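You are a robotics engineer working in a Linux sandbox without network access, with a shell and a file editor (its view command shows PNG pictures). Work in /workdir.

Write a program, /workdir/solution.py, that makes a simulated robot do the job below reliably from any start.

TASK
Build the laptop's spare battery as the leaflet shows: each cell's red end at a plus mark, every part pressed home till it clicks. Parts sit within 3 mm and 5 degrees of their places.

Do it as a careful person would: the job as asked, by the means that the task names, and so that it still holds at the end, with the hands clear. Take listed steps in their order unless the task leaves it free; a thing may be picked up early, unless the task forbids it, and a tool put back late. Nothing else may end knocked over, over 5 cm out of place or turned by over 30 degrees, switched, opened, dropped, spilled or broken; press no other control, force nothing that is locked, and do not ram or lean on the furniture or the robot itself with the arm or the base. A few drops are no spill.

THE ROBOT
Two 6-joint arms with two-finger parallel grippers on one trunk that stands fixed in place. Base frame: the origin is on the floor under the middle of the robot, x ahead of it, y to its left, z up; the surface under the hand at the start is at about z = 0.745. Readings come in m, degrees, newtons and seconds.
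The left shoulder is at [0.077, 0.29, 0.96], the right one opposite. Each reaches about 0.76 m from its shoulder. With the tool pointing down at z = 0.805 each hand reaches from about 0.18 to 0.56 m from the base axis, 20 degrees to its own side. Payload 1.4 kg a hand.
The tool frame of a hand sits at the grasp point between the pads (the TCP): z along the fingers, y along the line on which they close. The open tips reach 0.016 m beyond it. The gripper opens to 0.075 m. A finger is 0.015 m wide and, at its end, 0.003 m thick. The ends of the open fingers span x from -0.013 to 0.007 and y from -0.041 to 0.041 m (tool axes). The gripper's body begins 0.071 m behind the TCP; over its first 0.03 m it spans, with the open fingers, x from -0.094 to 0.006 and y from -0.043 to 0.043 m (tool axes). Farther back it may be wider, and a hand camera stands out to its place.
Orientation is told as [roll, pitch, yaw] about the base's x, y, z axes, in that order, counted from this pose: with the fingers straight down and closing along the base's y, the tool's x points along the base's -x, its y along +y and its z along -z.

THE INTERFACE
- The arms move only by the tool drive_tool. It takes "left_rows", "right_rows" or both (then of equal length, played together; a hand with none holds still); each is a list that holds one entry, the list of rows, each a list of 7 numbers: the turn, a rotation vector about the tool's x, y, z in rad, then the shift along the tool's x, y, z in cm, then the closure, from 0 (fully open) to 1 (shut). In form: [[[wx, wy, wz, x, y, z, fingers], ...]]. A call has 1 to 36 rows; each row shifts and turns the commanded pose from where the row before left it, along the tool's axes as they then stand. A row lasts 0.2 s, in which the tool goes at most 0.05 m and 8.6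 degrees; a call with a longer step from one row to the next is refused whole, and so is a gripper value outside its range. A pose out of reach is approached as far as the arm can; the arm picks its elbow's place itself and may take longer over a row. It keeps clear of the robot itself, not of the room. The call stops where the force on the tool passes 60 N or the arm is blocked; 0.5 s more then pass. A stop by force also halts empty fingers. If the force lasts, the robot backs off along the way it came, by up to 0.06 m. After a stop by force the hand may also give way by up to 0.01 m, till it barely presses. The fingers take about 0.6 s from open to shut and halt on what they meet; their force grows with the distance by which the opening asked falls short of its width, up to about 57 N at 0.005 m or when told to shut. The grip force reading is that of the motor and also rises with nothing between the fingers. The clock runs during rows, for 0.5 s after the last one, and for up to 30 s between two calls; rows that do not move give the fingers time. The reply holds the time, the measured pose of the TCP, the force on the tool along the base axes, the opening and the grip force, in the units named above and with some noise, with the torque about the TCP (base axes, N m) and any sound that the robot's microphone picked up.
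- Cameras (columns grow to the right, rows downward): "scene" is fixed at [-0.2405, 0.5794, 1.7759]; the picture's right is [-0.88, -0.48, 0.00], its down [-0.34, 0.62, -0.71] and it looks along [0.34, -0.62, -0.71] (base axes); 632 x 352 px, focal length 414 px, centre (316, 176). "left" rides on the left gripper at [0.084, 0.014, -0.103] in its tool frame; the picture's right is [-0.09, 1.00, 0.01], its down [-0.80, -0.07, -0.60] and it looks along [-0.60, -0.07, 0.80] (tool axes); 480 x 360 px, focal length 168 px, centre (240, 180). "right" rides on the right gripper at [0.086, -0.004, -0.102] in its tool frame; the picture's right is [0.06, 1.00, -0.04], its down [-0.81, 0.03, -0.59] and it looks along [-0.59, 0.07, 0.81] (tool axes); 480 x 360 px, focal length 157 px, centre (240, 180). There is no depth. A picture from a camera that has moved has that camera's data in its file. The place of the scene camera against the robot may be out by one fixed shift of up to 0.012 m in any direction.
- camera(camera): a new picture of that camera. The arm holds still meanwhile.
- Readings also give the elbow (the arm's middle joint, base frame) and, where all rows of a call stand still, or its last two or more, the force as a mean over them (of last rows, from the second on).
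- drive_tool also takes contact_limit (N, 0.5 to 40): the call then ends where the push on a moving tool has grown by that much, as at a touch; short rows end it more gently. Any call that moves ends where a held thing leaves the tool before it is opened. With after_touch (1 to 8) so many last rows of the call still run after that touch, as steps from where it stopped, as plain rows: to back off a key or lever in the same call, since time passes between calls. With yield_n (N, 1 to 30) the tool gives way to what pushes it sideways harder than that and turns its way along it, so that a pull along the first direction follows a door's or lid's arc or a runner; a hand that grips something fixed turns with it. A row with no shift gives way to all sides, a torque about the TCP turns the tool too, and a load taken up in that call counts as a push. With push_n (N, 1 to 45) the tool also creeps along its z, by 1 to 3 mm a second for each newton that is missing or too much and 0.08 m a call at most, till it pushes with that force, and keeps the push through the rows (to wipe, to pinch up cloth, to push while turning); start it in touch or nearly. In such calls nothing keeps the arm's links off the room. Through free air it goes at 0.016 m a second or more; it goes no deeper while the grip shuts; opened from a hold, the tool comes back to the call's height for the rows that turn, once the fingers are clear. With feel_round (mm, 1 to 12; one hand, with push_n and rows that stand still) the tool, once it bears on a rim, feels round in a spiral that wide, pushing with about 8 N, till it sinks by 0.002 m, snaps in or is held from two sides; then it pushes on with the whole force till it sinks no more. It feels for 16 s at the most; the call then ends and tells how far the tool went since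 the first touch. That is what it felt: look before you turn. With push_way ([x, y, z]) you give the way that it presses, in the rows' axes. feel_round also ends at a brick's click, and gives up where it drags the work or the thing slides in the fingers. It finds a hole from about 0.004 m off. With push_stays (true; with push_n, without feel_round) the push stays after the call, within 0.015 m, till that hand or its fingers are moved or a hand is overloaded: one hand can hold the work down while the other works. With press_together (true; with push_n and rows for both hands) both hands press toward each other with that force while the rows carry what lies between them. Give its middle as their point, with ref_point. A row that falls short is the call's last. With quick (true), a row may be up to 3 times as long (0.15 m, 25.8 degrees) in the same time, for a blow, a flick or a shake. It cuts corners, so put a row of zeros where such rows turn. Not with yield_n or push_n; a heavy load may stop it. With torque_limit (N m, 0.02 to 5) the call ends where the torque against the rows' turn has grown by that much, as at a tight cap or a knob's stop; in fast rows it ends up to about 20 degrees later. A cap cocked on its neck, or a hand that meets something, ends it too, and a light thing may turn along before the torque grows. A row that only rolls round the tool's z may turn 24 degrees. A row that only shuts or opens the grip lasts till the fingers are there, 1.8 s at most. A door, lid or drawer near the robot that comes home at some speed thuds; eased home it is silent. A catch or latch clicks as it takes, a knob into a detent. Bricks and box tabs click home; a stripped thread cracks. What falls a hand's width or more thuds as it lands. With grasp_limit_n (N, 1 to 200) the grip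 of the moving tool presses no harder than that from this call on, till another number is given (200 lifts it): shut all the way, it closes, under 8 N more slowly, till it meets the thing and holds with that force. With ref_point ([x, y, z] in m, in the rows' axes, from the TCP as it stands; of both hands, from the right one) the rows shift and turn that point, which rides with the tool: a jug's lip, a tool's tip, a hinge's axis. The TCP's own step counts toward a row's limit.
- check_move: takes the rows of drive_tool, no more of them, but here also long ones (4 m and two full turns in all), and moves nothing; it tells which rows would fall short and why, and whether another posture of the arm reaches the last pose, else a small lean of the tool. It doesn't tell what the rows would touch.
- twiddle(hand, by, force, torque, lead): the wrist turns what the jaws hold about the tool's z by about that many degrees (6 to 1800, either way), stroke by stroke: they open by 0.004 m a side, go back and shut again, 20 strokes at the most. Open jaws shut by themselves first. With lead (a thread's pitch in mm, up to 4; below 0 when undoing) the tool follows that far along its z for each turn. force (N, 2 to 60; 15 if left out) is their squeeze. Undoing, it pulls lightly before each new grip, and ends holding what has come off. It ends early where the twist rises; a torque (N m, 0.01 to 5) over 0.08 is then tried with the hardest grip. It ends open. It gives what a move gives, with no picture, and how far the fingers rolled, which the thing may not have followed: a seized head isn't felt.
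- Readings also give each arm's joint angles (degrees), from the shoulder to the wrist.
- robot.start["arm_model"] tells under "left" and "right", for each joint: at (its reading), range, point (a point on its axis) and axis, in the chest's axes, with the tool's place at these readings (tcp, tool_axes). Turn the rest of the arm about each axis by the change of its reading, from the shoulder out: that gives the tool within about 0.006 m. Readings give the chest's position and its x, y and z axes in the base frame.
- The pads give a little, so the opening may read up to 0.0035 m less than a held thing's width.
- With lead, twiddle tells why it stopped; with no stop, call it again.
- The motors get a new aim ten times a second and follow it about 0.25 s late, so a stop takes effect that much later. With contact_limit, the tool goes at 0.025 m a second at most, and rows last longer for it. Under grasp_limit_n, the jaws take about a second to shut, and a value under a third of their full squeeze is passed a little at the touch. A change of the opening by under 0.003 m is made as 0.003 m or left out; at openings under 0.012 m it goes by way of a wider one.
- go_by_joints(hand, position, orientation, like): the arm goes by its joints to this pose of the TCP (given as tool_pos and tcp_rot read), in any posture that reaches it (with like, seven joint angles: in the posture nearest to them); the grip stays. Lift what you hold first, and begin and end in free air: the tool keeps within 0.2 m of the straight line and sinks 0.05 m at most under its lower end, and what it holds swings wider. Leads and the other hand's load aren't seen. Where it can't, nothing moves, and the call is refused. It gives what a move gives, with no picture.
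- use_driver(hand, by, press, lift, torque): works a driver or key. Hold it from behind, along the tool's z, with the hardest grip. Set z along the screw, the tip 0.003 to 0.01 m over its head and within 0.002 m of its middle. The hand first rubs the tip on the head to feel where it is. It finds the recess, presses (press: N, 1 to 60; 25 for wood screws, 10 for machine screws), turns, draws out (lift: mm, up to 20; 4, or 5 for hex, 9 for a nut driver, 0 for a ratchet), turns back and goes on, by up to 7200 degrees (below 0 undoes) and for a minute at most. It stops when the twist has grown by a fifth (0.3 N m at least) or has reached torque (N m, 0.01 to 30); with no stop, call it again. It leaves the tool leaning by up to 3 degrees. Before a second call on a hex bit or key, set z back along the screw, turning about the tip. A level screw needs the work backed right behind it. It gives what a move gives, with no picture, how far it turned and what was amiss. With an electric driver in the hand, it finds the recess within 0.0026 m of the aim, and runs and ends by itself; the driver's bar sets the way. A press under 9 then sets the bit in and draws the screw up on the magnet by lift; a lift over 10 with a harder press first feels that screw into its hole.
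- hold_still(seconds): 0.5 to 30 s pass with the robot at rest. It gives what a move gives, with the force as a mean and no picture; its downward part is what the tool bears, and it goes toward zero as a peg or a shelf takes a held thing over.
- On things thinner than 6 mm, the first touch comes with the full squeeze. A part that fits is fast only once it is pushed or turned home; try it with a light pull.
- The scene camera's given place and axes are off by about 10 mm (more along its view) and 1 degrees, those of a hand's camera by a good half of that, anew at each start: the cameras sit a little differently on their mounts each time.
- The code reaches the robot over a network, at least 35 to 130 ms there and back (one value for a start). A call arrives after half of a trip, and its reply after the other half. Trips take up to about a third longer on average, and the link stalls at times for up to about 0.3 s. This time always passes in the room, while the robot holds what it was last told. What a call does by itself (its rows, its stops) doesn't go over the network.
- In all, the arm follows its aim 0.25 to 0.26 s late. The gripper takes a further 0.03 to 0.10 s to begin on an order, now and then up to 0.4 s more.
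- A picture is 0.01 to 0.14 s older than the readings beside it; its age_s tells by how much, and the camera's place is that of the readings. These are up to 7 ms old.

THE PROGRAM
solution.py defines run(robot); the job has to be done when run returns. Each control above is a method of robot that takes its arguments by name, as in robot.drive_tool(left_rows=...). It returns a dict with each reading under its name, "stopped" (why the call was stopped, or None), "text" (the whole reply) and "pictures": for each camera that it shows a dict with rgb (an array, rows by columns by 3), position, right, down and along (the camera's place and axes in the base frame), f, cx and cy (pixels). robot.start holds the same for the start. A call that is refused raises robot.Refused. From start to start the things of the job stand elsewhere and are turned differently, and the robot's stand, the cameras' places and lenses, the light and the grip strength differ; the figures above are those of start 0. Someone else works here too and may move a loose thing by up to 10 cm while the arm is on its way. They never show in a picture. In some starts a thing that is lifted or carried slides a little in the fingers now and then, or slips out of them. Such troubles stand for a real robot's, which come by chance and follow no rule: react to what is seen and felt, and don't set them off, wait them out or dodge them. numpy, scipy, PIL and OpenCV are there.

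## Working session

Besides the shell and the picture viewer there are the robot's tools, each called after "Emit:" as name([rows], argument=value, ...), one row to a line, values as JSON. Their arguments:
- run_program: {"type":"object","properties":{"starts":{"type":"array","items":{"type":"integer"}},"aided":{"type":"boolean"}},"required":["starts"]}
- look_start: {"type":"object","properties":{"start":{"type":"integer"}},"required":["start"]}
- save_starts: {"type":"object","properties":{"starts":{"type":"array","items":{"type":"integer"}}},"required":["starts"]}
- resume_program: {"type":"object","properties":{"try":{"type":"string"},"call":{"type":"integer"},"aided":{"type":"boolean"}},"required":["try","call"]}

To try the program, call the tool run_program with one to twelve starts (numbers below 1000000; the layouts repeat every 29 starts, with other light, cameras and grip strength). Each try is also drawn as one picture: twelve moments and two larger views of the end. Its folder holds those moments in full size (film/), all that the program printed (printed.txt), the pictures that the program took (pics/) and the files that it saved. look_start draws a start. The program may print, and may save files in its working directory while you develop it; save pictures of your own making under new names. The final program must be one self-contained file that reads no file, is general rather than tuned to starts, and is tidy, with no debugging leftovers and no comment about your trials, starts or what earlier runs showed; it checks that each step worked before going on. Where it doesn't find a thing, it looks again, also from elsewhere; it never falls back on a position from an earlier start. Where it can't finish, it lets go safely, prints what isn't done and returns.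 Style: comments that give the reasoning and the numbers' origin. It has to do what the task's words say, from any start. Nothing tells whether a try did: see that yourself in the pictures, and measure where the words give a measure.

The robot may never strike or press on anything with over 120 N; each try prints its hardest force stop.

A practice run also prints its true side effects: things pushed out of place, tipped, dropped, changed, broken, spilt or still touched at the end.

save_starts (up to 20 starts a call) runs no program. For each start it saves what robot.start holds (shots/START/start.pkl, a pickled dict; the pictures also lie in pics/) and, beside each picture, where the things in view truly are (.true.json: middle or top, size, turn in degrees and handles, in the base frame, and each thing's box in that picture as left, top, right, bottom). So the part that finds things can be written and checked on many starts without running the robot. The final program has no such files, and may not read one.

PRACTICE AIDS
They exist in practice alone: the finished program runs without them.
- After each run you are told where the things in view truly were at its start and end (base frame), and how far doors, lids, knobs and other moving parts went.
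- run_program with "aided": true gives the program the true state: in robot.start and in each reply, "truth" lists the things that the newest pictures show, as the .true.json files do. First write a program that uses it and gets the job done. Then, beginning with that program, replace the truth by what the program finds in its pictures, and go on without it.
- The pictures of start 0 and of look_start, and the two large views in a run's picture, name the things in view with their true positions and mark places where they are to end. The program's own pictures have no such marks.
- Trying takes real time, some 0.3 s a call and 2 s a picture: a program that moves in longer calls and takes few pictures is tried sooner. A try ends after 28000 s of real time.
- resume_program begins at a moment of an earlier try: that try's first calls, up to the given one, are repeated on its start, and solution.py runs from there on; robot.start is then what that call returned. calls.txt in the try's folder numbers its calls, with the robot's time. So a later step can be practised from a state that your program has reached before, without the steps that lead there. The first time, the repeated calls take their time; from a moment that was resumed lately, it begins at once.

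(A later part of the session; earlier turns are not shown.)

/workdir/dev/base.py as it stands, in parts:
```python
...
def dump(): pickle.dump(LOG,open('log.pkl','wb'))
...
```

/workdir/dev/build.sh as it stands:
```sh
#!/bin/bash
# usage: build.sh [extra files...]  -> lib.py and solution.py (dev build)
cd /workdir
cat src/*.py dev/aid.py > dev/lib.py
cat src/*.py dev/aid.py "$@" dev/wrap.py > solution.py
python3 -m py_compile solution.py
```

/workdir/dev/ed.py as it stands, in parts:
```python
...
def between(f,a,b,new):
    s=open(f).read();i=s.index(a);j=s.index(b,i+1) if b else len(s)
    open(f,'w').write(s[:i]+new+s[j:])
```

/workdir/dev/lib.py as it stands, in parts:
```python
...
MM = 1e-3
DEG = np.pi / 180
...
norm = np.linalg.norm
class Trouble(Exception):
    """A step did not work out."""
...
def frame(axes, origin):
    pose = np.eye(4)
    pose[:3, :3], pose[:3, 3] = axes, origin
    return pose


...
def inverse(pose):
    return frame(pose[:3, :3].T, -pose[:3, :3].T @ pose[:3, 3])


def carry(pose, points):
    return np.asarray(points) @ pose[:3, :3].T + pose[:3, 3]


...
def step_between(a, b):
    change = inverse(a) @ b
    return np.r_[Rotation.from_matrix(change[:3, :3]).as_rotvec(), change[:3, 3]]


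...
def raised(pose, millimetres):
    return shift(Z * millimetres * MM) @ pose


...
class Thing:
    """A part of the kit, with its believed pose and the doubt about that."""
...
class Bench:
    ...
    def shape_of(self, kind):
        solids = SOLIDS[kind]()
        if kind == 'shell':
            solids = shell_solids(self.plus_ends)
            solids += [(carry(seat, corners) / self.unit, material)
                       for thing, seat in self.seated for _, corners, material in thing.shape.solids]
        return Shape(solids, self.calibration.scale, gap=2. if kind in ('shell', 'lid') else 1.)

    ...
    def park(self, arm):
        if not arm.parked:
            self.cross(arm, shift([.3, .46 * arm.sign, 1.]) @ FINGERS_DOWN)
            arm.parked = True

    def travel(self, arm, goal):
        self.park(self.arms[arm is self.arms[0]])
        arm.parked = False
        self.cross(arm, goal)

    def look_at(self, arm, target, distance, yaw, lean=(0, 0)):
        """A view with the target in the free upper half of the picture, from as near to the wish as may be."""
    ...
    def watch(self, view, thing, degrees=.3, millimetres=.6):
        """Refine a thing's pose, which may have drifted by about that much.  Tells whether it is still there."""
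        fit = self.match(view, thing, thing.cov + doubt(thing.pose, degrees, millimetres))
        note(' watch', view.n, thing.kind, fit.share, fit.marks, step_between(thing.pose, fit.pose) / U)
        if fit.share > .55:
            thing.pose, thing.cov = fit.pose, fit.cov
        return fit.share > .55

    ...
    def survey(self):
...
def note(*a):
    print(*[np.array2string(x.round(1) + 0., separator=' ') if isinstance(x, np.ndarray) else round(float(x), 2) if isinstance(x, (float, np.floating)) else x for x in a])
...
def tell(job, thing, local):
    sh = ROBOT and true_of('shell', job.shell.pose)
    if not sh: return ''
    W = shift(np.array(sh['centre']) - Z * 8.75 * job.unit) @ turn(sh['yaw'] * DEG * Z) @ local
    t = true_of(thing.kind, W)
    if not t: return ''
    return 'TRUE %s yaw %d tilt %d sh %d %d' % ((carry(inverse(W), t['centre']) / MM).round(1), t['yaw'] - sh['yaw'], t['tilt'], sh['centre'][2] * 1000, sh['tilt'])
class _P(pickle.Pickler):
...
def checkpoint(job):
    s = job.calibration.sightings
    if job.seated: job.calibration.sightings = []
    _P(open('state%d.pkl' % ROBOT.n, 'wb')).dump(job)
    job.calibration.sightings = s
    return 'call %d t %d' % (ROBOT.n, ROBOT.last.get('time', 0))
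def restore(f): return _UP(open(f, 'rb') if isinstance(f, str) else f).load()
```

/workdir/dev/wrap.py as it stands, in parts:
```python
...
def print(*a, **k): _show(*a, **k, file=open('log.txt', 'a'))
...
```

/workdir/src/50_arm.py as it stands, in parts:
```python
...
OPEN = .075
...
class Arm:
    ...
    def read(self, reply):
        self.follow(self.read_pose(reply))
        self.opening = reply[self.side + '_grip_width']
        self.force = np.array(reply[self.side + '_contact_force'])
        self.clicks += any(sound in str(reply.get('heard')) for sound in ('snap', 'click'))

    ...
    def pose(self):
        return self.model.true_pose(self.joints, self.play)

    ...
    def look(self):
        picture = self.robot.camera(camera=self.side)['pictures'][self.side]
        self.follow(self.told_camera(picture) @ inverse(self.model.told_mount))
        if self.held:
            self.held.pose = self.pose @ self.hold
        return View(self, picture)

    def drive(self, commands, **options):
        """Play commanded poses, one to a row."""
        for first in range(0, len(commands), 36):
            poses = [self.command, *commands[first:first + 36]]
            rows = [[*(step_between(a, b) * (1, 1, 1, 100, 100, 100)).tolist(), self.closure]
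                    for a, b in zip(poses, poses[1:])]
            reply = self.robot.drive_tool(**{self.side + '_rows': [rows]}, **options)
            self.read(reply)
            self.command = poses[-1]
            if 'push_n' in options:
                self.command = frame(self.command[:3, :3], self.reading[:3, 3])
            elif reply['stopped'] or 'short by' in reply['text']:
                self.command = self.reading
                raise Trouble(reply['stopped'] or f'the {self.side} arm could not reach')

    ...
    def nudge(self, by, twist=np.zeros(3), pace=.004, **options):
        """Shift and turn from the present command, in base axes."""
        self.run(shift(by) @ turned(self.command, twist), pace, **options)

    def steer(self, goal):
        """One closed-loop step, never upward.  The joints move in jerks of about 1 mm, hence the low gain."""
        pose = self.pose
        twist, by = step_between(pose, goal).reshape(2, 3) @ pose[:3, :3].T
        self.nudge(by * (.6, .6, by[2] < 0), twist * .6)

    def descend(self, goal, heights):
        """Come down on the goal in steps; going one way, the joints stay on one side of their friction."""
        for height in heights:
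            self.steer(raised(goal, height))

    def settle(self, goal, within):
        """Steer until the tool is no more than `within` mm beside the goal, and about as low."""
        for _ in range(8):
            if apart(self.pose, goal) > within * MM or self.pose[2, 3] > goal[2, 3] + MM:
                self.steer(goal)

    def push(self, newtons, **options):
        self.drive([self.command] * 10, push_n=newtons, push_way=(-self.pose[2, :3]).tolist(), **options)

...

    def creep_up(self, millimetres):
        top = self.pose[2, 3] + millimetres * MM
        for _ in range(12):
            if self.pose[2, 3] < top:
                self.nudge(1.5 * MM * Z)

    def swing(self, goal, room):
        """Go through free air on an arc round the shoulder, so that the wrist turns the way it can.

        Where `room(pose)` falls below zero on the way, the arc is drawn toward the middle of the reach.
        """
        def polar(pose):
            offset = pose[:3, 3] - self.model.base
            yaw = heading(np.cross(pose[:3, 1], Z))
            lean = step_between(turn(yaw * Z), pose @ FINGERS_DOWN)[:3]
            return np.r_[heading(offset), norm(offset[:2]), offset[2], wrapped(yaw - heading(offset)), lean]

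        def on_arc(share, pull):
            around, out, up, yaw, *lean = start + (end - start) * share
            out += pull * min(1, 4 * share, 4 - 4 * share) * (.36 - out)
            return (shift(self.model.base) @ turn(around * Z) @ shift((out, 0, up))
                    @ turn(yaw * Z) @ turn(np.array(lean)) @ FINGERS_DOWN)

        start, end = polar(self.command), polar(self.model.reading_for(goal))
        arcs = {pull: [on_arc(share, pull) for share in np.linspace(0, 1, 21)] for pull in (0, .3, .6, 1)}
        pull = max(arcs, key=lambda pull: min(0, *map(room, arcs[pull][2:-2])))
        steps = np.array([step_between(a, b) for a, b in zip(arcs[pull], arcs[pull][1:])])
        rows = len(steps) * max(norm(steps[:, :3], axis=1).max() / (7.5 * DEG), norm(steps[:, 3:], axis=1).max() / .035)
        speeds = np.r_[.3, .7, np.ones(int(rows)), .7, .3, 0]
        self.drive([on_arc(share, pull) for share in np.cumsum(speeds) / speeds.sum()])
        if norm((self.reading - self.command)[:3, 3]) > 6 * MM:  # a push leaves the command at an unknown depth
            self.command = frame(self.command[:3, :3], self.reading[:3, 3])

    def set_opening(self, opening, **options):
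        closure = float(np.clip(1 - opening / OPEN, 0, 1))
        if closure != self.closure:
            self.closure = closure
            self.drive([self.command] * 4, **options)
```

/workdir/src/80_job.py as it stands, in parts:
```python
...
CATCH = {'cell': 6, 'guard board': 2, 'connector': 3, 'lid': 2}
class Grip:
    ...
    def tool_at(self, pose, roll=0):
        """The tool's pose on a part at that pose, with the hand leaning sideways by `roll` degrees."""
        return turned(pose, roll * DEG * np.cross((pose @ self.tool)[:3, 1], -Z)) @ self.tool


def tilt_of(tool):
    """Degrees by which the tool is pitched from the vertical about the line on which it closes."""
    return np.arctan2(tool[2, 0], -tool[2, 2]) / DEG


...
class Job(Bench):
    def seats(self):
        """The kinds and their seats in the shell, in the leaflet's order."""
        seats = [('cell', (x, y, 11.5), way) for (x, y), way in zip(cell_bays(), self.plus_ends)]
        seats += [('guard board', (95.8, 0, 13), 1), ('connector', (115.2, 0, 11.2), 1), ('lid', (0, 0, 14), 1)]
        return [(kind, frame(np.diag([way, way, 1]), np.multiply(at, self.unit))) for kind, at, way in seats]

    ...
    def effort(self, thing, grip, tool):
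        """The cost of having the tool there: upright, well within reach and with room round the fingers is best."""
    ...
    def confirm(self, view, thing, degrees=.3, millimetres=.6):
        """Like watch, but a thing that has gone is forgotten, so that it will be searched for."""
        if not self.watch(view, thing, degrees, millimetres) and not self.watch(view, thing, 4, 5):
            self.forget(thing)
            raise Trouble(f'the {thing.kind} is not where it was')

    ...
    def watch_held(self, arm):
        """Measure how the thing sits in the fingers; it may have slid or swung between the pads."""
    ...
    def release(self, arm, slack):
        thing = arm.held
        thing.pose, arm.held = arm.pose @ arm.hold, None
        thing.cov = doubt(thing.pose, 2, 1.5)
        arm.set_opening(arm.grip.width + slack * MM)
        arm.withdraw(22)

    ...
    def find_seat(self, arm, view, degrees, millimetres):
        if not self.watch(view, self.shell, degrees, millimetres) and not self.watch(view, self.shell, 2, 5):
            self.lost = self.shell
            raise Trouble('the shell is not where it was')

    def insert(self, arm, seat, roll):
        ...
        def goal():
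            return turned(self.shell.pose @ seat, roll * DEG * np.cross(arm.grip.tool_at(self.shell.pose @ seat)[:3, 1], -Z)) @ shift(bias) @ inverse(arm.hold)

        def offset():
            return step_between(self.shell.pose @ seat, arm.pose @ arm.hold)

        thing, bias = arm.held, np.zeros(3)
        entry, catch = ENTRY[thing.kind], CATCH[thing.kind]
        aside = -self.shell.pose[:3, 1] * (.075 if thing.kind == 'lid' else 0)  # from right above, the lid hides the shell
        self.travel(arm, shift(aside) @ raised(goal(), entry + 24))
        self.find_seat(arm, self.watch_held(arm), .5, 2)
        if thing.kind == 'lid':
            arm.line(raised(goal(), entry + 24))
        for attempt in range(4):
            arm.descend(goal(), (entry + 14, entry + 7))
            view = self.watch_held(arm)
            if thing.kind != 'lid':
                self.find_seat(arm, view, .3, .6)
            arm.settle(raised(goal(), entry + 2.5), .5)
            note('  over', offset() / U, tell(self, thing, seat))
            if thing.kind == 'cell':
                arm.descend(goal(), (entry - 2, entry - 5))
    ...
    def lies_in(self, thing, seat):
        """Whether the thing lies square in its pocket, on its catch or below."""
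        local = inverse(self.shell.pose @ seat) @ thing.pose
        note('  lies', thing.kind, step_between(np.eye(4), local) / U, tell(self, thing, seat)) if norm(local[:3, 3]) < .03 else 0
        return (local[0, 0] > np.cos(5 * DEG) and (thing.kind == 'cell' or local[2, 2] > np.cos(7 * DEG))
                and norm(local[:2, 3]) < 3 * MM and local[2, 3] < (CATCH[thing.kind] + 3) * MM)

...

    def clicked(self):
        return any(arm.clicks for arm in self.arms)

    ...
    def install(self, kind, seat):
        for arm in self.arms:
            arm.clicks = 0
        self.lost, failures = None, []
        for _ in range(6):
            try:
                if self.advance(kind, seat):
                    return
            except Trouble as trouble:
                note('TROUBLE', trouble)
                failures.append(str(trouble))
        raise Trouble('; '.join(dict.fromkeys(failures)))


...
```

Emit:
run_program(starts=[1], aided=true)

```text
start 1: the program ran to its end; ended at 390 s after 253 calls; force stops 0; side effects: none; picture: runs/020_start1/film.png
truly, at the start (base frame, m): battery cell middle [0.375, 0.365, 0.758], turned 42.0 degrees; battery cell middle [0.419, 0.338, 0.758], turned 85.0 degrees; battery cell middle [0.535, 0.363, 0.758], turned 91.0 degrees; battery cell middle [0.381, 0.187, 0.758], turned -43.0 degrees; battery cell middle [0.452, 0.171, 0.758], turned -53.0 degrees; battery cell middle [0.498, 0.258, 0.758], turned -5.0 degrees; guard board middle [0.306, -0.281, 0.757], turned 109.0 degrees; battery connector middle [0.414, -0.219, 0.756], turned -144.0 degrees; battery lid middle [0.499, -0.262, 0.758], turned 78.0 degrees; water bottle middle [0.039, 0.697, 0.951], turned 43.0 degrees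; lid middle [0.039, 0.697, 1.054], turned 43.0 degrees; teal battery work board middle [0.446, 0.007, 0.746], turned -94.0 degrees; battery shell middle [0.485, 0.005, 0.758], turned -94.0 degrees
truly, at the end (base frame, m): battery cell middle [0.376, 0.364, 0.758], turned 42.0 degrees; battery cell middle [0.421, 0.337, 0.758], turned 85.0 degrees; battery cell middle [0.376, 0.088, 0.768], turned 75.0 degrees; battery cell middle [0.381, 0.196, 0.759], turned -102.0 degrees; battery cell middle [0.456, 0.174, 0.758], turned -53.0 degrees; battery cell middle [0.498, 0.256, 0.758], turned -5.0 degrees; guard board middle [0.306, -0.281, 0.757], turned 109.0 degrees; battery connector middle [0.414, -0.219, 0.756], turned -144.0 degrees; battery lid middle [0.499, -0.262, 0.758], turned 78.0 degrees; battery shell middle [0.406, 0.166, 0.767], turned 78.0 degrees; teal battery work board middle [0.446, 0.007, 0.746], turned -94.0 degrees; battery leaflet middle [0.783, -0.101, 0.872], turned -111.0 degrees
install(kind, seat)
    ~~~~~~~~~~~^^^^^^^^^^^^
  File "solution.py", line 1420, in install
    raise Trouble('; '.join(dict.fromkeys(failures)))
<run_path>.Trouble: the cell lies askew; the cell did not click home; stopped in row 10 (left hand): the arm was blocked (hand on something outside); the commanded pose is now the measured one; the shell is not where it was; the cell is not where it was
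```

```bash
cd /workdir && grep -v "census\|sight" runs/020_start1/log.txt | cut -c1-210 | head -90
```

```text
fingers 0.75 [ 0.   0.1 -0.6]
left [ 0.1 -0.2 -0.3 -0.7 -3.2 -6.8  0.  -0.2  0.2 -0.3  1.4  1.2  0.8  0.   5.8  8.9  4.2 -0.1] 93.3 747.07 747.32
fingers 0.71 [ 0.3 -0.1  0.1]
right [ 0.9  0.  -0.1  5.  -6.  -7.5 -0.9 -0.2 -0.2  2.6  0.5  1.9  1.5 -0.1  5.8 10.1  3.9 -0.1] 93.12 748.01 748.84
plus [10.9 14.  13.2 11.  14.3 14.4]
===== cell call 70 t 0
PLAN cell 3.0 3.0 left [0. 1. 0.] -0.14 0 0 False
 watch 74 cell 0.92 0.9 [ 0.  -1.5  0.2  0.5 -0.6 -1.2]
 watch 77 cell 0.93 0.92 [ 0.  -0.5  0.   0.5  0.1 -0.4]
  z 7.59
 grip 15.8 16.95 [ 0.3 -0.2 -0.3 -0.4 -0.9  2. ]
 held 86 0.88 0.88 False [0.  0.1 0.  0.7 0.1 0.1] [ 0.   0.   0.   0.9  0.1 -0.1]
 held 90 0.71 0.82 True [ 0.   0.4  0.1  0.  -0.1  0.2] [ 0.   2.1  0.2 -0.6  0.   1.2]
 watch 90 shell 0.71 0.75 [-0.3 -0.4 -1.   0.7 -2.1 -1.7]
 held 93 0.86 0.86 False [0.  0.2 0.  0.  0.  0.1] [ 0.   0.5 -0.1  0.   0.   0.2]
 watch 93 shell 0.78 0.75 [-0.2  0.   0.4 -0.7  1.2  0.7]
  over [ 0.  -0.2  0.   0.5 -0.4 17.8] TRUE [ 2.  -1.3 16.4] yaw 0 tilt 1 sh 758 0
 held 100 0.83 0.82 False [ 0.   0.2  0.  -0.2  0.   0.1] [ 0.1  0.6  0.  -0.5  0.   0.5]
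  in [ 0.5 -0.1  0.   0.8  1.3 14.6] TRUE [ 1.9  0.7 13.4] yaw 0 tilt 1 sh 758 0
 watch 109 shell 0.63 0.73 [-0.1 -0.1 -0.5  1.7 -1.2 -0.8]
 watch 109 cell 0.88 0.91 [ 0.3 -6.5 -0.1 -2.5 -1.2 -3.2]
  lies cell [ 0.7 -6.6  0.5 -3.2  0.4 11.9] TRUE [-0.  -0.4  7.4] yaw 0 tilt 17 sh 758 0
TROUBLE the cell lies askew
  lies cell [ 0.7 -6.6  0.5 -3.2  0.4 11.9] TRUE [-0.  -0.4  7.4] yaw 0 tilt 17 sh 758 0
PLAN cell 4.27 4.25 left [0. 1. 0.] -7.15 0 0 False
 watch 112 cell 0.91 0.91 [ 0.  -2.   0.   0.5  0.5 -0.6]
 watch 115 cell 0.75 0.91 [ 0.  -1.3  0.1 -0.4 -0.4 -0.4]
  z 21.02
 grip 15.8 16.95 [ 0.1  0.   0.   0.6 -0.3  0.1]
 held 123 0.84 0.87 False [ 0.  -3.4 -0.1  0.9 -0.2 -0.2] [ 0.  -4.5 -0.1  1.7 -0.2 -1.3]
 held 126 0.89 0.91 False [ 0.  -0.2 -0.1  0.3  0.1 -0.3] [ 0.  -0.6 -0.1  0.6  0.1 -0.8]
 watch 126 shell 0.8 0.78 [ 0.1  0.3  0.9 -0.8  1.3  1.2]
 held 129 0.88 0.89 False [ 0.  -0.1  0.   0.2  0.1 -0.1] [ 0.  -0.5  0.1  0.5  0.1 -0.7]
 watch 129 shell 0.74 0.8 [ 0.1  0.1  0.  -0.3  0.2  0. ]
  over [ 0.1  0.   0.2  0.3  0.3 15. ] TRUE [ 2.2  1.1 14.4] yaw 0 tilt 10 sh 758 0
 held 137 0.93 0.93 False [ 0.   0.1  0.   0.2  0.  -0.1] [ 0.  -0.1  0.1  0.7  0.  -0.9]
  in [ 0.2  0.4  0.1 -0.8 -0.9  8.4] TRUE [0.2 0.  7.4] yaw 0 tilt 10 sh 758 0
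 watch 145 shell 0.68 0.73 [-0.5 -0.2 -0.8  1.5 -1.7 -0.7]
 watch 145 cell 0.96 0.77 [ 0.1 -0.9  0.3  0.8  0.7 -2.5]
  lies cell [ 0.5 -0.6  0.9 -0.5  0.   7.3] TRUE [-0.8  1.   7.4] yaw -1 tilt 10 sh 758 0
  press 8 [ 2.7 -0.5  7.5] [-0.3  0.1  0.1 -0.9  0.7 -6.1] TRUE [0.2 0.  5.4] yaw -1 tilt 12 sh 758 0
  press 16 [-1.4  0.  13.9] [-0.4  0.1  0.  -0.3  1.5 -3.2] TRUE [-0.8  1.   4.4] yaw -1 tilt 12 sh 758 0
  press 26 [-4.9  2.1 23.5] [-0.9  0.2 -0.6  0.1  2.4 -1.4] TRUE [-0.  -0.4  3.4] yaw 0 tilt 12 sh 758 0
  press 36 [-6.4  2.8 31.8] [-0.6  1.1 -1.3  1.9  2.5  4.4] TRUE [-1.  -0.5  3.4] yaw 0 tilt 11 sh 758 0
  press 45 [-10.6   3.9  40.5] [ 0.1  2.3 -2.   3.1  2.3  8.4] TRUE [-1.  -0.5  4.4] yaw 0 tilt 11 sh 757 0
 watch 165 shell 0.63 0.71 [-0.3 -0.2 -0.2  1.2  2.7  0.7]
 watch 165 cell 0.88 0.87 [-0.2 -6.2  1.  -0.1  0.6  2.6]
  lies cell [-0.2 -6.2  1.  -0.1  0.6  2.6] TRUE [-0.  -0.4  3.4] yaw 0 tilt 11 sh 758 0
TROUBLE the cell did not click home
  lies cell [-0.2 -6.2  1.  -0.1  0.6  2.6] TRUE [-0.  -0.4  3.4] yaw 0 tilt 11 sh 758 0
PLAN cell 8.31 8.1 left [ 0. -1.  0.] 6.73 0 0 False
 watch 170 cell 0.95 0.93 [-0.8 -0.4 -0.4  1.5  1.3 -1.3]
   [171] ['stopped in row 10 (left hand): the arm was blocked (hand on something outside); the commanded pose is now the measured one']
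TROUBLE stopped in row 10 (left hand): the arm was blocked (hand on something outside); the commanded pose is now the measured one
  lies cell [-0.9 -6.6  0.5  1.6  1.9  1.5] TRUE [-0.  -0.4  3.4] yaw 0 tilt 11 sh 758 0
PLAN cell 9.39 9.39 left [ 0. -1.  0.] 7.11 0 0 False
 watch 175 cell 0.91 0.86 [ 0.  -0.1  0.1 -2.9 -1.3  0.7]
 watch 178 cell 0.87 0.84 [-0.2  0.1 -0.1  0.1  0.   0.7]
  z 13.32
 grip 18.7 16.95 [ 0.   0.3  0.1  0.6 -0.7 -1.5]
 grip 16.2 16.95 [-0.6 -0.2 -0.4 -1.1  3.2 -3.2]
 held 210 0.91 0.93 False [ 0.   0.3  0.3 -2.   0.2  0.4] [ 0.   0.5  0.6 -1.7  0.   1.1]
 held 213 0.82 0.85 False [ 0.   0.3  0.2  0.1 -0.1  0.3] [ 0.  -0.1  0.3  1.2 -0.1  1.8]
 watch 213 shell 0.37 0.01 [-0.1  0.2  1.4  3.3 -3.2 -0.9]
 watch 213 shell 0.48 0.36 [-0.2 -2.4  2.  -4.5 -0.1 17.7]
TROUBLE the shell is not where it was
  lies cell [  9.6   1.9   8.8  -4.7 -25.7 -11.8] TRUE [-0.6  1.4 -1.6] yaw -3 tilt 8 sh 767 17
PLAN cell 11.65 11.23 left [ 0. -1.  0.] -10.0 0 0 False
 watch 248 cell 0.26 0.1 [ 0.   0.  -1.3  2.7 -2.9 -0.2]
 watch 248 cell 0.29 0.12 [ 0.   0.2 -1.4  2.2 -2.9 -1. ]
TROUBLE the cell is not where it was
  lies cell [ 9.4  2.6 -0.1 -0.9 -0.2 -7.8] TRUE [-0.6  1.4 -1.6] yaw -3 tilt 8 sh 767 17
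 watch 253 shell 0.8 0.84 [-4.5  1.   0.3 -1.9  0.1 -1.6]
 watch 253 cell 0.98 0.91 [ 0.   4.6 -2.3 -2.2  2.8  8.4]
  lies cell [13.8  6.5 -1.9 -0.9  0.5  2.2] TRUE [-0.6  1.4 -1.6] yaw -3 tilt 8 sh 767 17
TROUBLE the cell lies askew
Traceback (most recent call last):
  File "solution.py", line 1493, in run
    try: _run(ROBOT)
         ~~~~^^^^^^^
  File "solution.py", line 1428, in run
    job.install(kind, seat)
    ~~~~~~~~~~~^^^^^^^^^^^^
  File "solution.py", line 1420, in install
    raise Trouble('; '.join(dict.fromkeys(failures)))
<run_path>.Trouble: the cell lies askew; the cell did not click home; stopped in row 10 (left hand): the arm was blocked (hand on something outside); the commanded pose is now the measured one; the shell is not

cpu 35
```

```bash
cd /workdir && RAW=1 python3 -m dev.show 020_start1 100,109,137,145,165,170 4 165,90,315,230; python3 -m dev.c 020_start1 91 108 | cut -c1-200; python3 -m dev.c 020_start1 146 172 | cut -c1-200
```

```text
91 l  4 [-0.8 -0.  14.6] 160.6 [500.2  83.5 796.1] [-0.9, -3.0, -95.3] 0.0158 [0.7, 0.4, 0.5] ([0.5, 0.084, 0.787], -94.0, 1)
92 l  2 [1.  0.5 6.4] 161.7 [499.8  84.7 788.1] [-1.0, -3.4, -95.2] 0.0158 [-3.3, 0.8, -0.5] ([0.499, 0.083, 0.779], -94.0, 0)
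94 l  1 [0.9 1.4 2.4] 163.1 [500.6  84.9 785.8] [-1.1, -4.2, -95.4] 0.0158 [3.3, -1.9, -0.8] ([0.5, 0.084, 0.776], -95.0, 0)
95 l  1 [0.6 0.8 0. ] 164.0 [501.1  85.3 786.1] [-1.1, -4.2, -95.4] 0.0158 [-1.9, 0.2, -0.2] ([0.501, 0.084, 0.777], -95.0, 0)
96 l  1 [0.4 0.6 0.3] 164.8 [502.   85.2 786.6] [-1.1, -4.7, -95.1] 0.0158 [2.0, -1.1, -0.8] ([0.501, 0.084, 0.777], -94.0, 1)
97 l  1 [0.5 0.  0.8] 165.6 [501.7  85.2 786.1] [-1.1, -4.6, -94.9] 0.0158 [-1.7, 0.8, -0.3] ([0.501, 0.084, 0.777], -94.0, 1)
98 l  2 [0.6 0.2 4.8] 166.7 [502.9  84.2 782.7] [-0.9, -4.6, -94.9] 0.0158 [-2.4, 1.9, 0.9] ([0.503, 0.084, 0.774], -94.0, 1)
99 l  2 [ 0.8 -0.6  4.4] 167.7 [503.2  84.2 782.7] [-0.7, -4.7, -94.9] 0.0158 [1.4, -0.7, 3.8] ([0.503, 0.084, 0.774], -94.0, 1)
101 l  2 [ 0.9 -0.6  7.6] 169.1 [503.1  84.4 782.3] [-0.9, -4.7, -94.9] 0.0158 [-1.4, 1.7, 4.1] ([0.503, 0.084, 0.774], -94.0, 1)
102 l  4 [0. 0. 0.] 171.2 [502.7  83.9 783.4] [-0.9, -4.7, -95.0] 0.022 [0.2, 0.6, 0.0] ([0.502, 0.085, 0.768], -93.0, 15)
103 l  3 [ -1.6  -0.6 -21.9] 172.4 [499.8  86.1 785.5] [-1.8, -4.1, -94.9] 0.022 [-1.9, 1.1, -0.8] ([0.502, 0.085, 0.768], -94.0, 17)
104 l  3 [ -1.5  -0.5 -19.8] 173.7 [499.7  86.6 803.3] [-2.1, -4.0, -94.8] 0.022 [-1.2, 0.6, 0.0] ([0.502, 0.085, 0.768], -94.0, 17)
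105 l  1 [-0.3 -0.1 -4. ] 174.5 [500.2  86.8 807. ] [-2.0, -4.0, -94.8] 0.022 [3.5, -1.7, -1.0] ([0.502, 0.085, 0.768], -94.0, 17)
106 l  2 [-0.6 -0.2 -8.4] 175.6 [500.1  86.3 815.9] [-2.0, -4.1, -94.9] 0.022 [1.0, 0.7, -0.2] ([0.502, 0.085, 0.768], -94.0, 17)
107 l  5 [-0.8 -0.8  7.4] 177.3 [500.3  86.4 812.3] [-1.4, -1.8, -95.0] 0.022 [3.0, -1.5, 0.6] ([0.502, 0.085, 0.768], -94.0, 17)
108 l  1 [-1.2  0.7  2.1] 178.1 [501.4  84.7 813.2] [-1.1, -2.0, -95.0] 0.022 [-1.8, 2.1, 0.6] ([0.502, 0.085, 0.768], -94.0, 17)
146 l  4 [0. 0. 0.] 220.8 [500.8  87.1 809.4] [-1.1, -11.5, -94.2] 0.0065 [0.5, -0.4, 0.4] ([0.501, 0.085, 0.768], -94.0, 10)
147 l  3 [ 1.6  0.9 10.8] 222.0 [502.2  86.3 801.8] [-1.0, -11.5, -94.5] 0.0065 [-1.4, 0.2, -0.2] ([0.501, 0.085, 0.768], -94.0, 10)
148 l  3 [ 1.6 -0.   9.2] 223.2 [503.   83.9 794.2] [-0.9, -11.8, -95.0] 0.0065 [4.3, -1.9, 0.5] ([0.501, 0.085, 0.768], -94.0, 10)
149 l  1 [ 1.1 -1.   2.6] 224.0 [502.2  85.9 791.4] [-1.2, -11.7, -94.9] 0.0065 [1.3, -0.5, 1.6] ([0.501, 0.085, 0.767], -93.0, 11)
150 l {'push_n': 8, 'push_way': [0.17966251820752854, 0.015577376629685837, 0.9836049638377702]} 10 [0. 0. 0.] 226.8 [502.   84.8 788.6] [-1.0, -11.6, -95.2] 0.0068 [2.7, -0.5, 7.5] ([0.501, 0.084, 0.
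151 l {'push_n': 16, 'push_way': [0.17800899638391113, 0.012196448834476408, 0.9839532731994208]} 10 [0. 0. 0.] 229.4 [503.1  85.4 785.6] [-0.9, -11.5, -95.0] 0.0068 [-1.4, 0.0, 13.9] ([0.502, 0.085, 
152 l {'push_n': 26, 'push_way': [0.17635407925865965, 0.010425158818176666, 0.9842715858898284]} 10 [0. 0. 0.] 232.1 [503.5  84.4 783.7] [-0.6, -11.4, -94.6] 0.0068 [-4.9, 2.1, 23.5] ([0.502, 0.084, 
153 l {'push_n': 36, 'push_way': [0.17483268525477932, 0.00509664587654114, 0.9845849665544592]} 10 [0. 0. 0.] 234.7 [503.5  85.1 777.7] [-1.0, -10.5, -93.9] 0.0072 [-6.4, 2.8, 31.8] ([0.503, 0.084, 0
154 l {'push_n': 45, 'push_way': [0.15945223038003575, 0.011261088297304215, 0.9871414154592006]} 10 [0. 0. 0.] 237.4 [503.2  85.7 773.5] [-1.9, -9.3, -93.2] 0.0076 [-10.6, 3.9, 40.5] ([0.504, 0.084, 
155 l  4 [ -5.6  -0.8 -27.4] 238.8 [503.   86.  775.5] [-1.4, -9.6, -93.2] 0.0072 [-5.9, 1.5, 33.1] ([0.504, 0.084, 0.764], -94.0, 11)
156 l  4 [ -5.2  -0.8 -25.5] 240.3 [505.5  84.6 782.8] [0.0, -10.2, -93.5] 0.0068 [-5.5, 1.6, 24.6] ([0.504, 0.084, 0.764], -94.0, 11)
157 l  3 [ -3.8  -0.6 -18.3] 241.5 [505.2  84.1 783.8] [0.3, -10.3, -93.7] 0.0068 [-2.8, 1.9, 20.4] ([0.504, 0.083, 0.764], -94.0, 11)
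158 l  3 [ -3.6  -0.5 -17.4] 242.8 [504.9  84.2 784.8] [0.4, -10.4, -94.3] 0.0068 [-1.5, 0.2, 14.8] ([0.504, 0.083, 0.764], -94.0, 11)
159 l  3 [ -3.4  -0.5 -16.4] 244.0 [504.9  84.5 785.9] [0.5, -10.5, -94.7] 0.0068 [0.6, -0.4, 10.1] ([0.504, 0.083, 0.764], -94.0, 11)
160 l  2 [ -3.2  -0.5 -15.3] 245.1 [504.7  84.7 787.3] [0.4, -10.6, -95.1] 0.0065 [-1.0, 1.2, 3.0] ([0.504, 0.083, 0.764], -94.0, 11)
161 l  2 [ -2.9  -0.4 -13.9] 246.3 [499.2  85.  788.7] [-1.2, -10.9, -95.1] 0.0065 [-4.4, 2.4, 0.5] ([0.504, 0.083, 0.764], -94.0, 11)
162 l  2 [ -2.6  -0.4 -12.6] 247.4 [496.3  86.  793.6] [-2.2, -10.5, -95.0] 0.0065 [-0.4, 0.6, -0.8] ([0.504, 0.083, 0.764], -94.0, 11)
163 l  1 [-1.6 -0.2 -7.8] 248.2 [497.5  86.  802. ] [-2.0, -10.6, -95.0] 0.0065 [-0.7, 1.3, -0.2] ([0.504, 0.083, 0.764], -94.0, 11)
164 l  4 [0. 0. 0.] 249.9 [497.   84.4 802.6] [-2.1, -11.1, -95.0] 0.0346 [0.1, 0.4, 0.1] ([0.504, 0.083, 0.764], -94.0, 11)
166 l  4 [0. 0. 0.] 252.0 [497.2  83.9 803.9] [-2.1, -11.1, -95.1] 0.0216 [0.5, -0.3, -0.1] ([0.504, 0.083, 0.764], -94.0, 11)
167 l  2 [ -2.5  -0.4 -12.1] 253.1 [496.3  84.  812.6] [-2.5, -10.9, -95.1] 0.0216 [-0.1, 0.1, -0.1] ([0.504, 0.083, 0.764], -94.0, 11)
168 l  1 [-0.8 -0.1 -3.9] 253.9 [496.9  84.  817.3] [-2.3, -11.0, -95.1] 0.0216 [-0.3, 0.8, -0.8] ([0.504, 0.083, 0.764], -94.0, 11)
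169 l  29 [  48.  -138.8  112.4] 260.4 [430.7  96.  767.4] [19.0, 8.8, 85.0] 0.0202 [-10.5, 7.0, 27.0] ([0.504, 0.083, 0.764], -94.0, 11)
171 l  12 [  6.2 -44.7   3. ] 263.2 [410.6 101.  776.3] [25.1, 8.7, 86.1] 0.0216 [0.5, 0.5, -0.6] ([0.452, 0.17, 0.758], -53.0, 9)
172 l  7 [  8.4  23.3 -49.6] 265.4 [426.   95.6 818.5] [19.6, 8.9, 85.7] 0.0216 [1.0, 0.3, 0.0] ([0.504, 0.083, 0.764], -93.0, 11)
```

View /workdir/v/a.png

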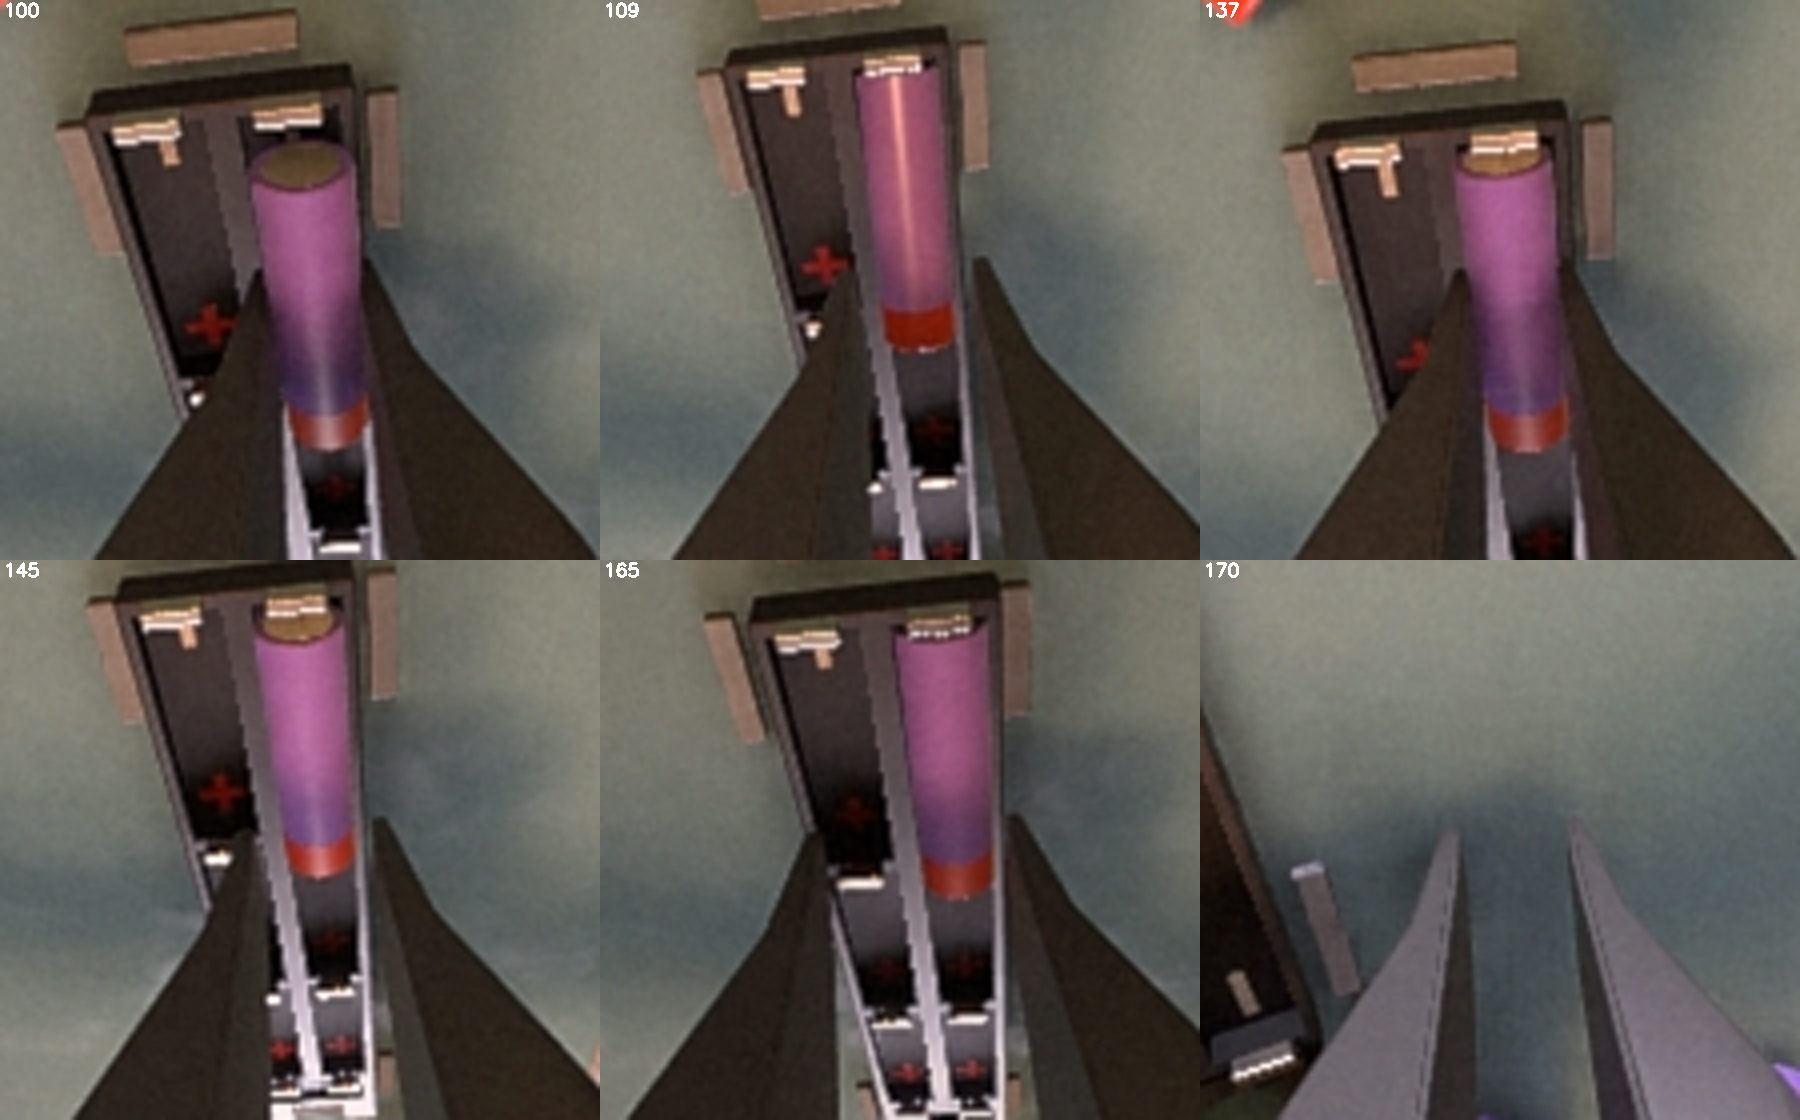

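```bash
cd /workdir && python3 - <<'P'
from dev.ed import *
sub('src/50_arm.py',"""            if 'push_n' in options:
                self.command = frame(self.command[:3, :3], self.reading[:3, 3])
            elif reply['stopped']""","""            if reply['stopped']""",
"""        self.clicks += any(""","""        self.moment = np.array(reply[self.side + '_moment'])
        self.clicks += any(""",
"""        if norm((self.reading - self.command)[:3, 3]) > 6 * MM:  # a push leaves the command at an unknown depth
            self.command = frame(self.command[:3, :3], self.reading[:3, 3])
""","""        self.recover_command(5)
""")
between('src/50_arm.py','    def push(','    def creep_up','''    def lower(self, goal):
        """Go down along the vertical through the goal till something stops the tool; it then bears a few newtons."""
        heights = [self.pose[2, 3]]
        while len(heights) < 4 or heights[-4] - heights[-1] > 1.5 * MM:
            self.steer(raised(goal, (heights[-1] - goal[2, 3]) / MM - 3))
            heights.append(self.pose[2, 3])
            if self.force[2] > 6 and heights[-2] - heights[-1] < MM or heights[-1] < goal[2, 3] - 6 * MM:
                break

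    def push(self, newtons, **options):
        self.drive([self.command] * 10, push_n=newtons, push_way=(-self.command[2, :3]).tolist(), **options)

    def recover_command(self, millimetres):
        """A push takes the command to an unknown depth.  In free air it has to lie this near the reading."""
        if norm((self.reading - self.command)[:3, 3]) > millimetres * MM:
            self.command = frame(self.command[:3, :3], self.reading[:3, 3])

    def withdraw(self, millimetres):
        """Rise until the tool has truly risen: the joints give 1 to 3 mm per newton, and 8 mm as they turn back."""
        top = self.pose[2, 3] + millimetres * MM
        for _ in range(16):
            if top - self.pose[2, 3] > 2 * MM:
                self.nudge(Z * max(top - self.pose[2, 3], 4 * MM, 1.3 * MM * self.force[2]), pace=.008)
        self.recover_command(12)

''')
P
cat > dev/resume.sh <<'E'
#!/bin/bash
# resume.sh RUN CALL [x.py]: dev build that continues from a checkpoint (x.py defines go(job))
cd /workdir
dev/build.sh
python3 - $1 $2 > /tmp/res.py <<'P'
import sys,base64,zlib,io
from dev.lib import *
from dev.lib import _P
j=restore(f'runs/{sys.argv[1]}/state{sys.argv[2]}.pkl');j.calibration.sightings=[];b=io.BytesIO();_P(b).dump(j)
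print(f'''
def go(job): job.build()
def experiment(robot):
    import base64, zlib, io
    job = restore(io.BytesIO(zlib.decompress(base64.b64decode({base64.b64encode(zlib.compress(b.getvalue()))}))))
    for a in job.arms:
        a.robot = robot; a.read(robot.start)
        if norm((a.reading - a.command)[:3, 3]) > .015: a.command = a.reading; a.parked = False; a.closure = 1 - a.opening / OPEN
    for t in job.things: t.shape = job.shape_of(t.kind)
    go(job)
''')
P
dev/build.sh /tmp/res.py $3
E
python3 - <<'P'
from dev.ed import *
between('src/80_job.py','\n\ndef run(robot)',None,'''
    def build(self):
        for kind, seat in self.seats()[len(self.seated):]:
            note('=====', kind, checkpoint(self))
            self.install(kind, seat)
        for arm in self.arms:
            self.park(arm)


def run(robot):
    job = Job(robot)
    job.survey()
    job.build()
''')
P
cat > dev/x6.py <<'P'
def go(job):
    arm = job.arms[0]; seat = job.seats()[0][1]
    thing = Thing('cell', job.shape_of('cell'), job.shell.pose @ seat)
    v = arm.look(); job.watch(v, job.shell, 2, 5); thing.pose = job.shell.pose @ seat; job.watch(v, thing, 4, 3); job.lies_in(thing, seat)
    grip = Grip(arm, Y, .006, thing.shape.high[2] * Z + .022 * X, 0, 0); g = grip.tool_at(job.shell.pose @ seat)
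    job.travel(arm, raised(g, 28)); arm.set_opening(.006); arm.descend(g, (16, 12)); arm.settle(raised(g, 11), 1); arm.lower(g)
    note('  low', arm.force, arm.moment * 100, step_between(g, arm.pose) / U, tell(job, thing, seat))
    for n in (8, 16, 26, 36):
        arm.push(n); note('  press', n, arm.force, arm.moment * 100, step_between(g, arm.pose) / U, tell(job, thing, seat))
        if arm.clicks: break
    arm.withdraw(28); arm.set_opening(.035); v = arm.look(); job.watch(v, job.shell, 1, 2); job.watch(v, thing, 4, 3); job.lies_in(thing, seat)
    for yaw in (-90, 0, 60):
        job.look_at(arm, carry(job.shell.pose, (-.05, 0, 0)), .13, yaw, (0, 30))
P
dev/resume.sh 020_start1 70 dev/x6.py
```

```text
(no output)
```

Emit:
resume_program(try="020_start1", call=164, aided=true)

```text
start 1: the program ran to its end; ended at 273 s after 18 calls; force stops 0; side effects: none; picture: runs/021_start1/film.png
truly, at the start (base frame, m): battery cell middle [0.375, 0.365, 0.758], turned 42.0 degrees; battery cell middle [0.419, 0.338, 0.758], turned 85.0 degrees; battery cell middle [0.535, 0.363, 0.758], turned 91.0 degrees; battery cell middle [0.381, 0.187, 0.758], turned -43.0 degrees; battery cell middle [0.452, 0.171, 0.758], turned -53.0 degrees; battery cell middle [0.498, 0.258, 0.758], turned -5.0 degrees; guard board middle [0.306, -0.281, 0.757], turned 109.0 degrees; battery connector middle [0.414, -0.219, 0.756], turned -144.0 degrees; battery lid middle [0.499, -0.262, 0.758], turned 78.0 degrees; water bottle middle [0.039, 0.697, 0.951], turned 43.0 degrees; lid middle [0.039, 0.697, 1.054], turned 43.0 degrees; teal battery work board middle [0.446, 0.007, 0.746], turned -94.0 degrees; battery shell middle [0.485, 0.005, 0.758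], turned -94.0 degrees
truly, at the end (base frame, m): battery cell middle [0.376, 0.364, 0.758], turned 42.0 degrees; battery cell middle [0.421, 0.337, 0.758], turned 85.0 degrees; battery cell middle [0.504, 0.083, 0.761], turned -93.0 degrees; battery cell middle [0.382, 0.188, 0.758], turned -43.0 degrees; battery cell middle [0.451, 0.17, 0.758], turned -53.0 degrees; battery cell middle [0.498, 0.256, 0.758], turned -5.0 degrees; guard board middle [0.306, -0.281, 0.757], turned 109.0 degrees; battery connector middle [0.414, -0.219, 0.756], turned -143.0 degrees; battery lid middle [0.499, -0.262, 0.758], turned 78.0 degrees; battery shell middle [0.487, 0.002, 0.758], turned -94.0 degrees; teal battery work board middle [0.446, 0.007, 0.746], turned -94.0 degrees; battery leaflet middle [0.783, -0.101, 0.872], turned -111.0 degrees; blue netbook work board middle [0.659, 0.109, 0.409], turned -94.0 degrees
lution.py", line 1488, in experiment
    go(job)
    ~~^^^^^
  File "solution.py", line 1502, in go
    job.look_at(arm, carry(job.shell.pose, (-.05, 0, 0)), .13, yaw, (0, 30))
    ~~~~~~~~~~~^^^^^^^^^^^^^^^^^^^^^^^^^^^^^^^^^^^^^^^^^^^^^^^^^^^^^^^^^^^^^
  File "solution.py", line 939, in look_at
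    raise Trouble('there is no place to look from')
<run_path>.Trouble: there is no place to look from
```

```bash
cd /workdir && cat > dev/l.sh <<'E'
#!/bin/bash
# l.sh [run] [extra filter]
cd /workdir; r=${1:-$(ls runs | tail -1)}
grep -v "census\|sight${2:+\\|$2}" runs/$r/log.txt | sed 's/  */ /g; s/\[ /[/g; s/ \]/]/g; s/\. / /g; s/\.\]/]/g' | cut -c1-220
E
chmod +x dev/l.sh; ls runs | tail -1; dev/l.sh
```

```text
021_start1
 watch 1 shell 0.59 0.53 [-1.2 -0.3 -1 2 1 -0.5]
 watch 1 cell 0.9 0.88 [-0.3 -7.5 0.9 1.1 0.5 1.5]
 lies cell [-0.3 -7.5 0.9 1.1 0.5 1.5] TRUE [-0 -0.4 3.4] yaw 0 tilt 11 sh 758 0
 low [-2.3 1.3 1.7] [-1 4 6] [-0.4 -0.3 0 -1 0.5 -7.3] TRUE [-0 -0.4 3.4] yaw 0 tilt 11 sh 758 0
 [13] ['heard: snap']
 press 8 [-0.1 -1.3 5.8] [-1 9 0] [-0.5 -0.3 0 -0.9 0.8 0.1] TRUE [-0 -0.4 0.4] yaw 1 tilt 11 sh 758 0
 watch 18 shell 0.66 0.64 [1 0.5 0.8 0.1 1.2 0.3]
 watch 18 cell 1.0 0.91 [0.1 3.2 0.1 -0.1 -0.7 -5.4]
 lies cell [-1.2 -4.8 0.2 1.8 -0.2 -5] TRUE [-0 -0.4 0.4] yaw 1 tilt 11 sh 758 0
Traceback (most recent call last):
 File "solution.py", line 1533, in run
 try: _run(ROBOT)
 ~~~~^^^^^^^
 File "solution.py", line 1488, in experiment
 go(job)
 ~~^^^^^
 File "solution.py", line 1502, in go
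 job.look_at(arm, carry(job.shell.pose, (-.05, 0, 0)), .13, yaw, (0, 30))
 ~~~~~~~~~~~^^^^^^^^^^^^^^^^^^^^^^^^^^^^^^^^^^^^^^^^^^^^^^^^^^^^^^^^^^^^^
 File "solution.py", line 939, in look_at
 raise Trouble('there is no place to look from')
<run_path>.Trouble: there is no place to look from

cpu 1
```

```bash
cd /workdir && python3 - <<'P'
from dev.ed import *
between('src/80_job.py','        for attempt in range(4):','    def clicked','''        for attempt in range(6):
            arm.descend(goal(), (entry + 14, entry + 7))
            view = self.watch_held(arm)
            if thing.kind != 'lid':
                self.find_seat(arm, view, .3, .6)
            arm.settle(raised(goal(), entry + 2.5), .5)
            note('  over', offset() / U, tell(self, thing, seat))
            arm.lower(raised(goal(), catch))
            note('  low', offset() / U, arm.force, arm.moment @ self.shell.pose[:3, :3] * 100, tell(self, thing, seat))
            if offset()[5] > (entry + catch) / 2 * MM:
                arm.push(5)
                note('  p5', offset() / U, arm.force, arm.moment @ self.shell.pose[:3, :3] * 100, tell(self, thing, seat))
                self.watch_held(arm)
            if offset()[5] > (entry + catch) / 2 * MM:
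                arm.push(9, feel_round=3)
                self.watch_held(arm)
                note('  felt', offset() / U, arm.force, tell(self, thing, seat))
            if offset()[5] < (entry + catch) / 2 * MM:
                arm.push(10)
                note('  p10', offset() / U, arm.force, tell(self, thing, seat))
                break
            arm.withdraw(16)
        else:
            raise Trouble(f'the {thing.kind} did not go into its pocket')
        self.release(arm, 5)

    def lies_in(self, thing, seat):
        """Whether the thing lies the right way round in its pocket, if not yet home."""
        local = inverse(self.shell.pose @ seat) @ thing.pose
        note('  lies', thing.kind, step_between(np.eye(4), local) / U, tell(self, thing, seat)) if norm(local[:3, 3]) < .03 else 0
        return (local[0, 0] > np.cos(9 * DEG) and (thing.kind == 'cell' or local[2, 2] > np.cos(9 * DEG))
                and norm(local[:2, 3]) < 3 * MM and local[2, 3] < (CATCH[thing.kind] + 4) * MM)

    def press_at(self, thing, seat, spot, forces):
        """Press on a spot of the thing's top with the fingertips, harder and harder, till it clicks."""
        def cost(grip):
            tool = raised(grip.tool_at(self.shell.pose @ seat), CATCH[thing.kind])
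            detour = norm(step_between(grip.arm.pose, tool)[:3]) / 2 + grip.arm.parked
            return self.effort(thing, grip, tool) + abs(tilt_of(tool)) / 2 + detour

        width = {'cell': 6, 'lid': 30}.get(thing.kind, 9) * MM
        grip = min((Grip(arm, way * Y, width, spot + thing.shape.high[2] * Z, 0, tilt)
                    for arm, way, tilt in itertools.product(self.arms, (1, -1), range(-30, 31, 10))), key=cost)
        arm, catch = grip.arm, CATCH[thing.kind]
        self.travel(arm, raised(grip.tool_at(self.shell.pose @ seat), 30))
        view = arm.look()
        if thing.kind != 'lid':
            self.find_seat(arm, view, .5, 2)
        self.confirm(view, thing, 2, 2)
        if not self.lies_in(thing, seat):
            raise Trouble(f'the {thing.kind} lies askew')
        goal = grip.tool_at(self.shell.pose @ seat)
        arm.set_opening(width)
        arm.descend(goal, (catch + 10, catch + 4))
        arm.settle(raised(goal, catch + 3), 1)
        for newtons in forces:
            arm.push(newtons)
            note('  press', spot / MM, newtons, arm.force, step_between(goal, arm.pose) / U, tell(self, thing, seat))
            if self.clicked():
                break
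        arm.withdraw(30)
        arm.set_opening(.035)
        return arm

    def press(self, thing, seat):
        """Press the middle; a thing that has tipped and wedged comes free when its high end is pressed."""
        end = .7 * thing.shape.high * (X if thing.kind in ('cell', 'lid') else .5 * Y)
        for forces, spot in itertools.product(((10, 20), (32, 45)), (0 * end, end, -end)):
            arm = self.press_at(thing, seat, spot, forces)
            if self.clicked():
                break
        view = arm.look()
        if thing.kind != 'lid':
            self.find_seat(arm, view, .5, 1.5)
        thing.pose = self.shell.pose @ seat
        self.confirm(view, thing, 2, 2)
        if not self.lies_in(thing, seat) or not self.clicked():
            raise Trouble(f'the {thing.kind} did not click home')

''')
sub('src/80_job.py',"""                failures.append(str(trouble))""","""                failures.append(str(trouble))
                if len(failures) > 1: raise  # note(""")
P
dev/resume.sh 020_start1 70
```

```text
(no output)
```

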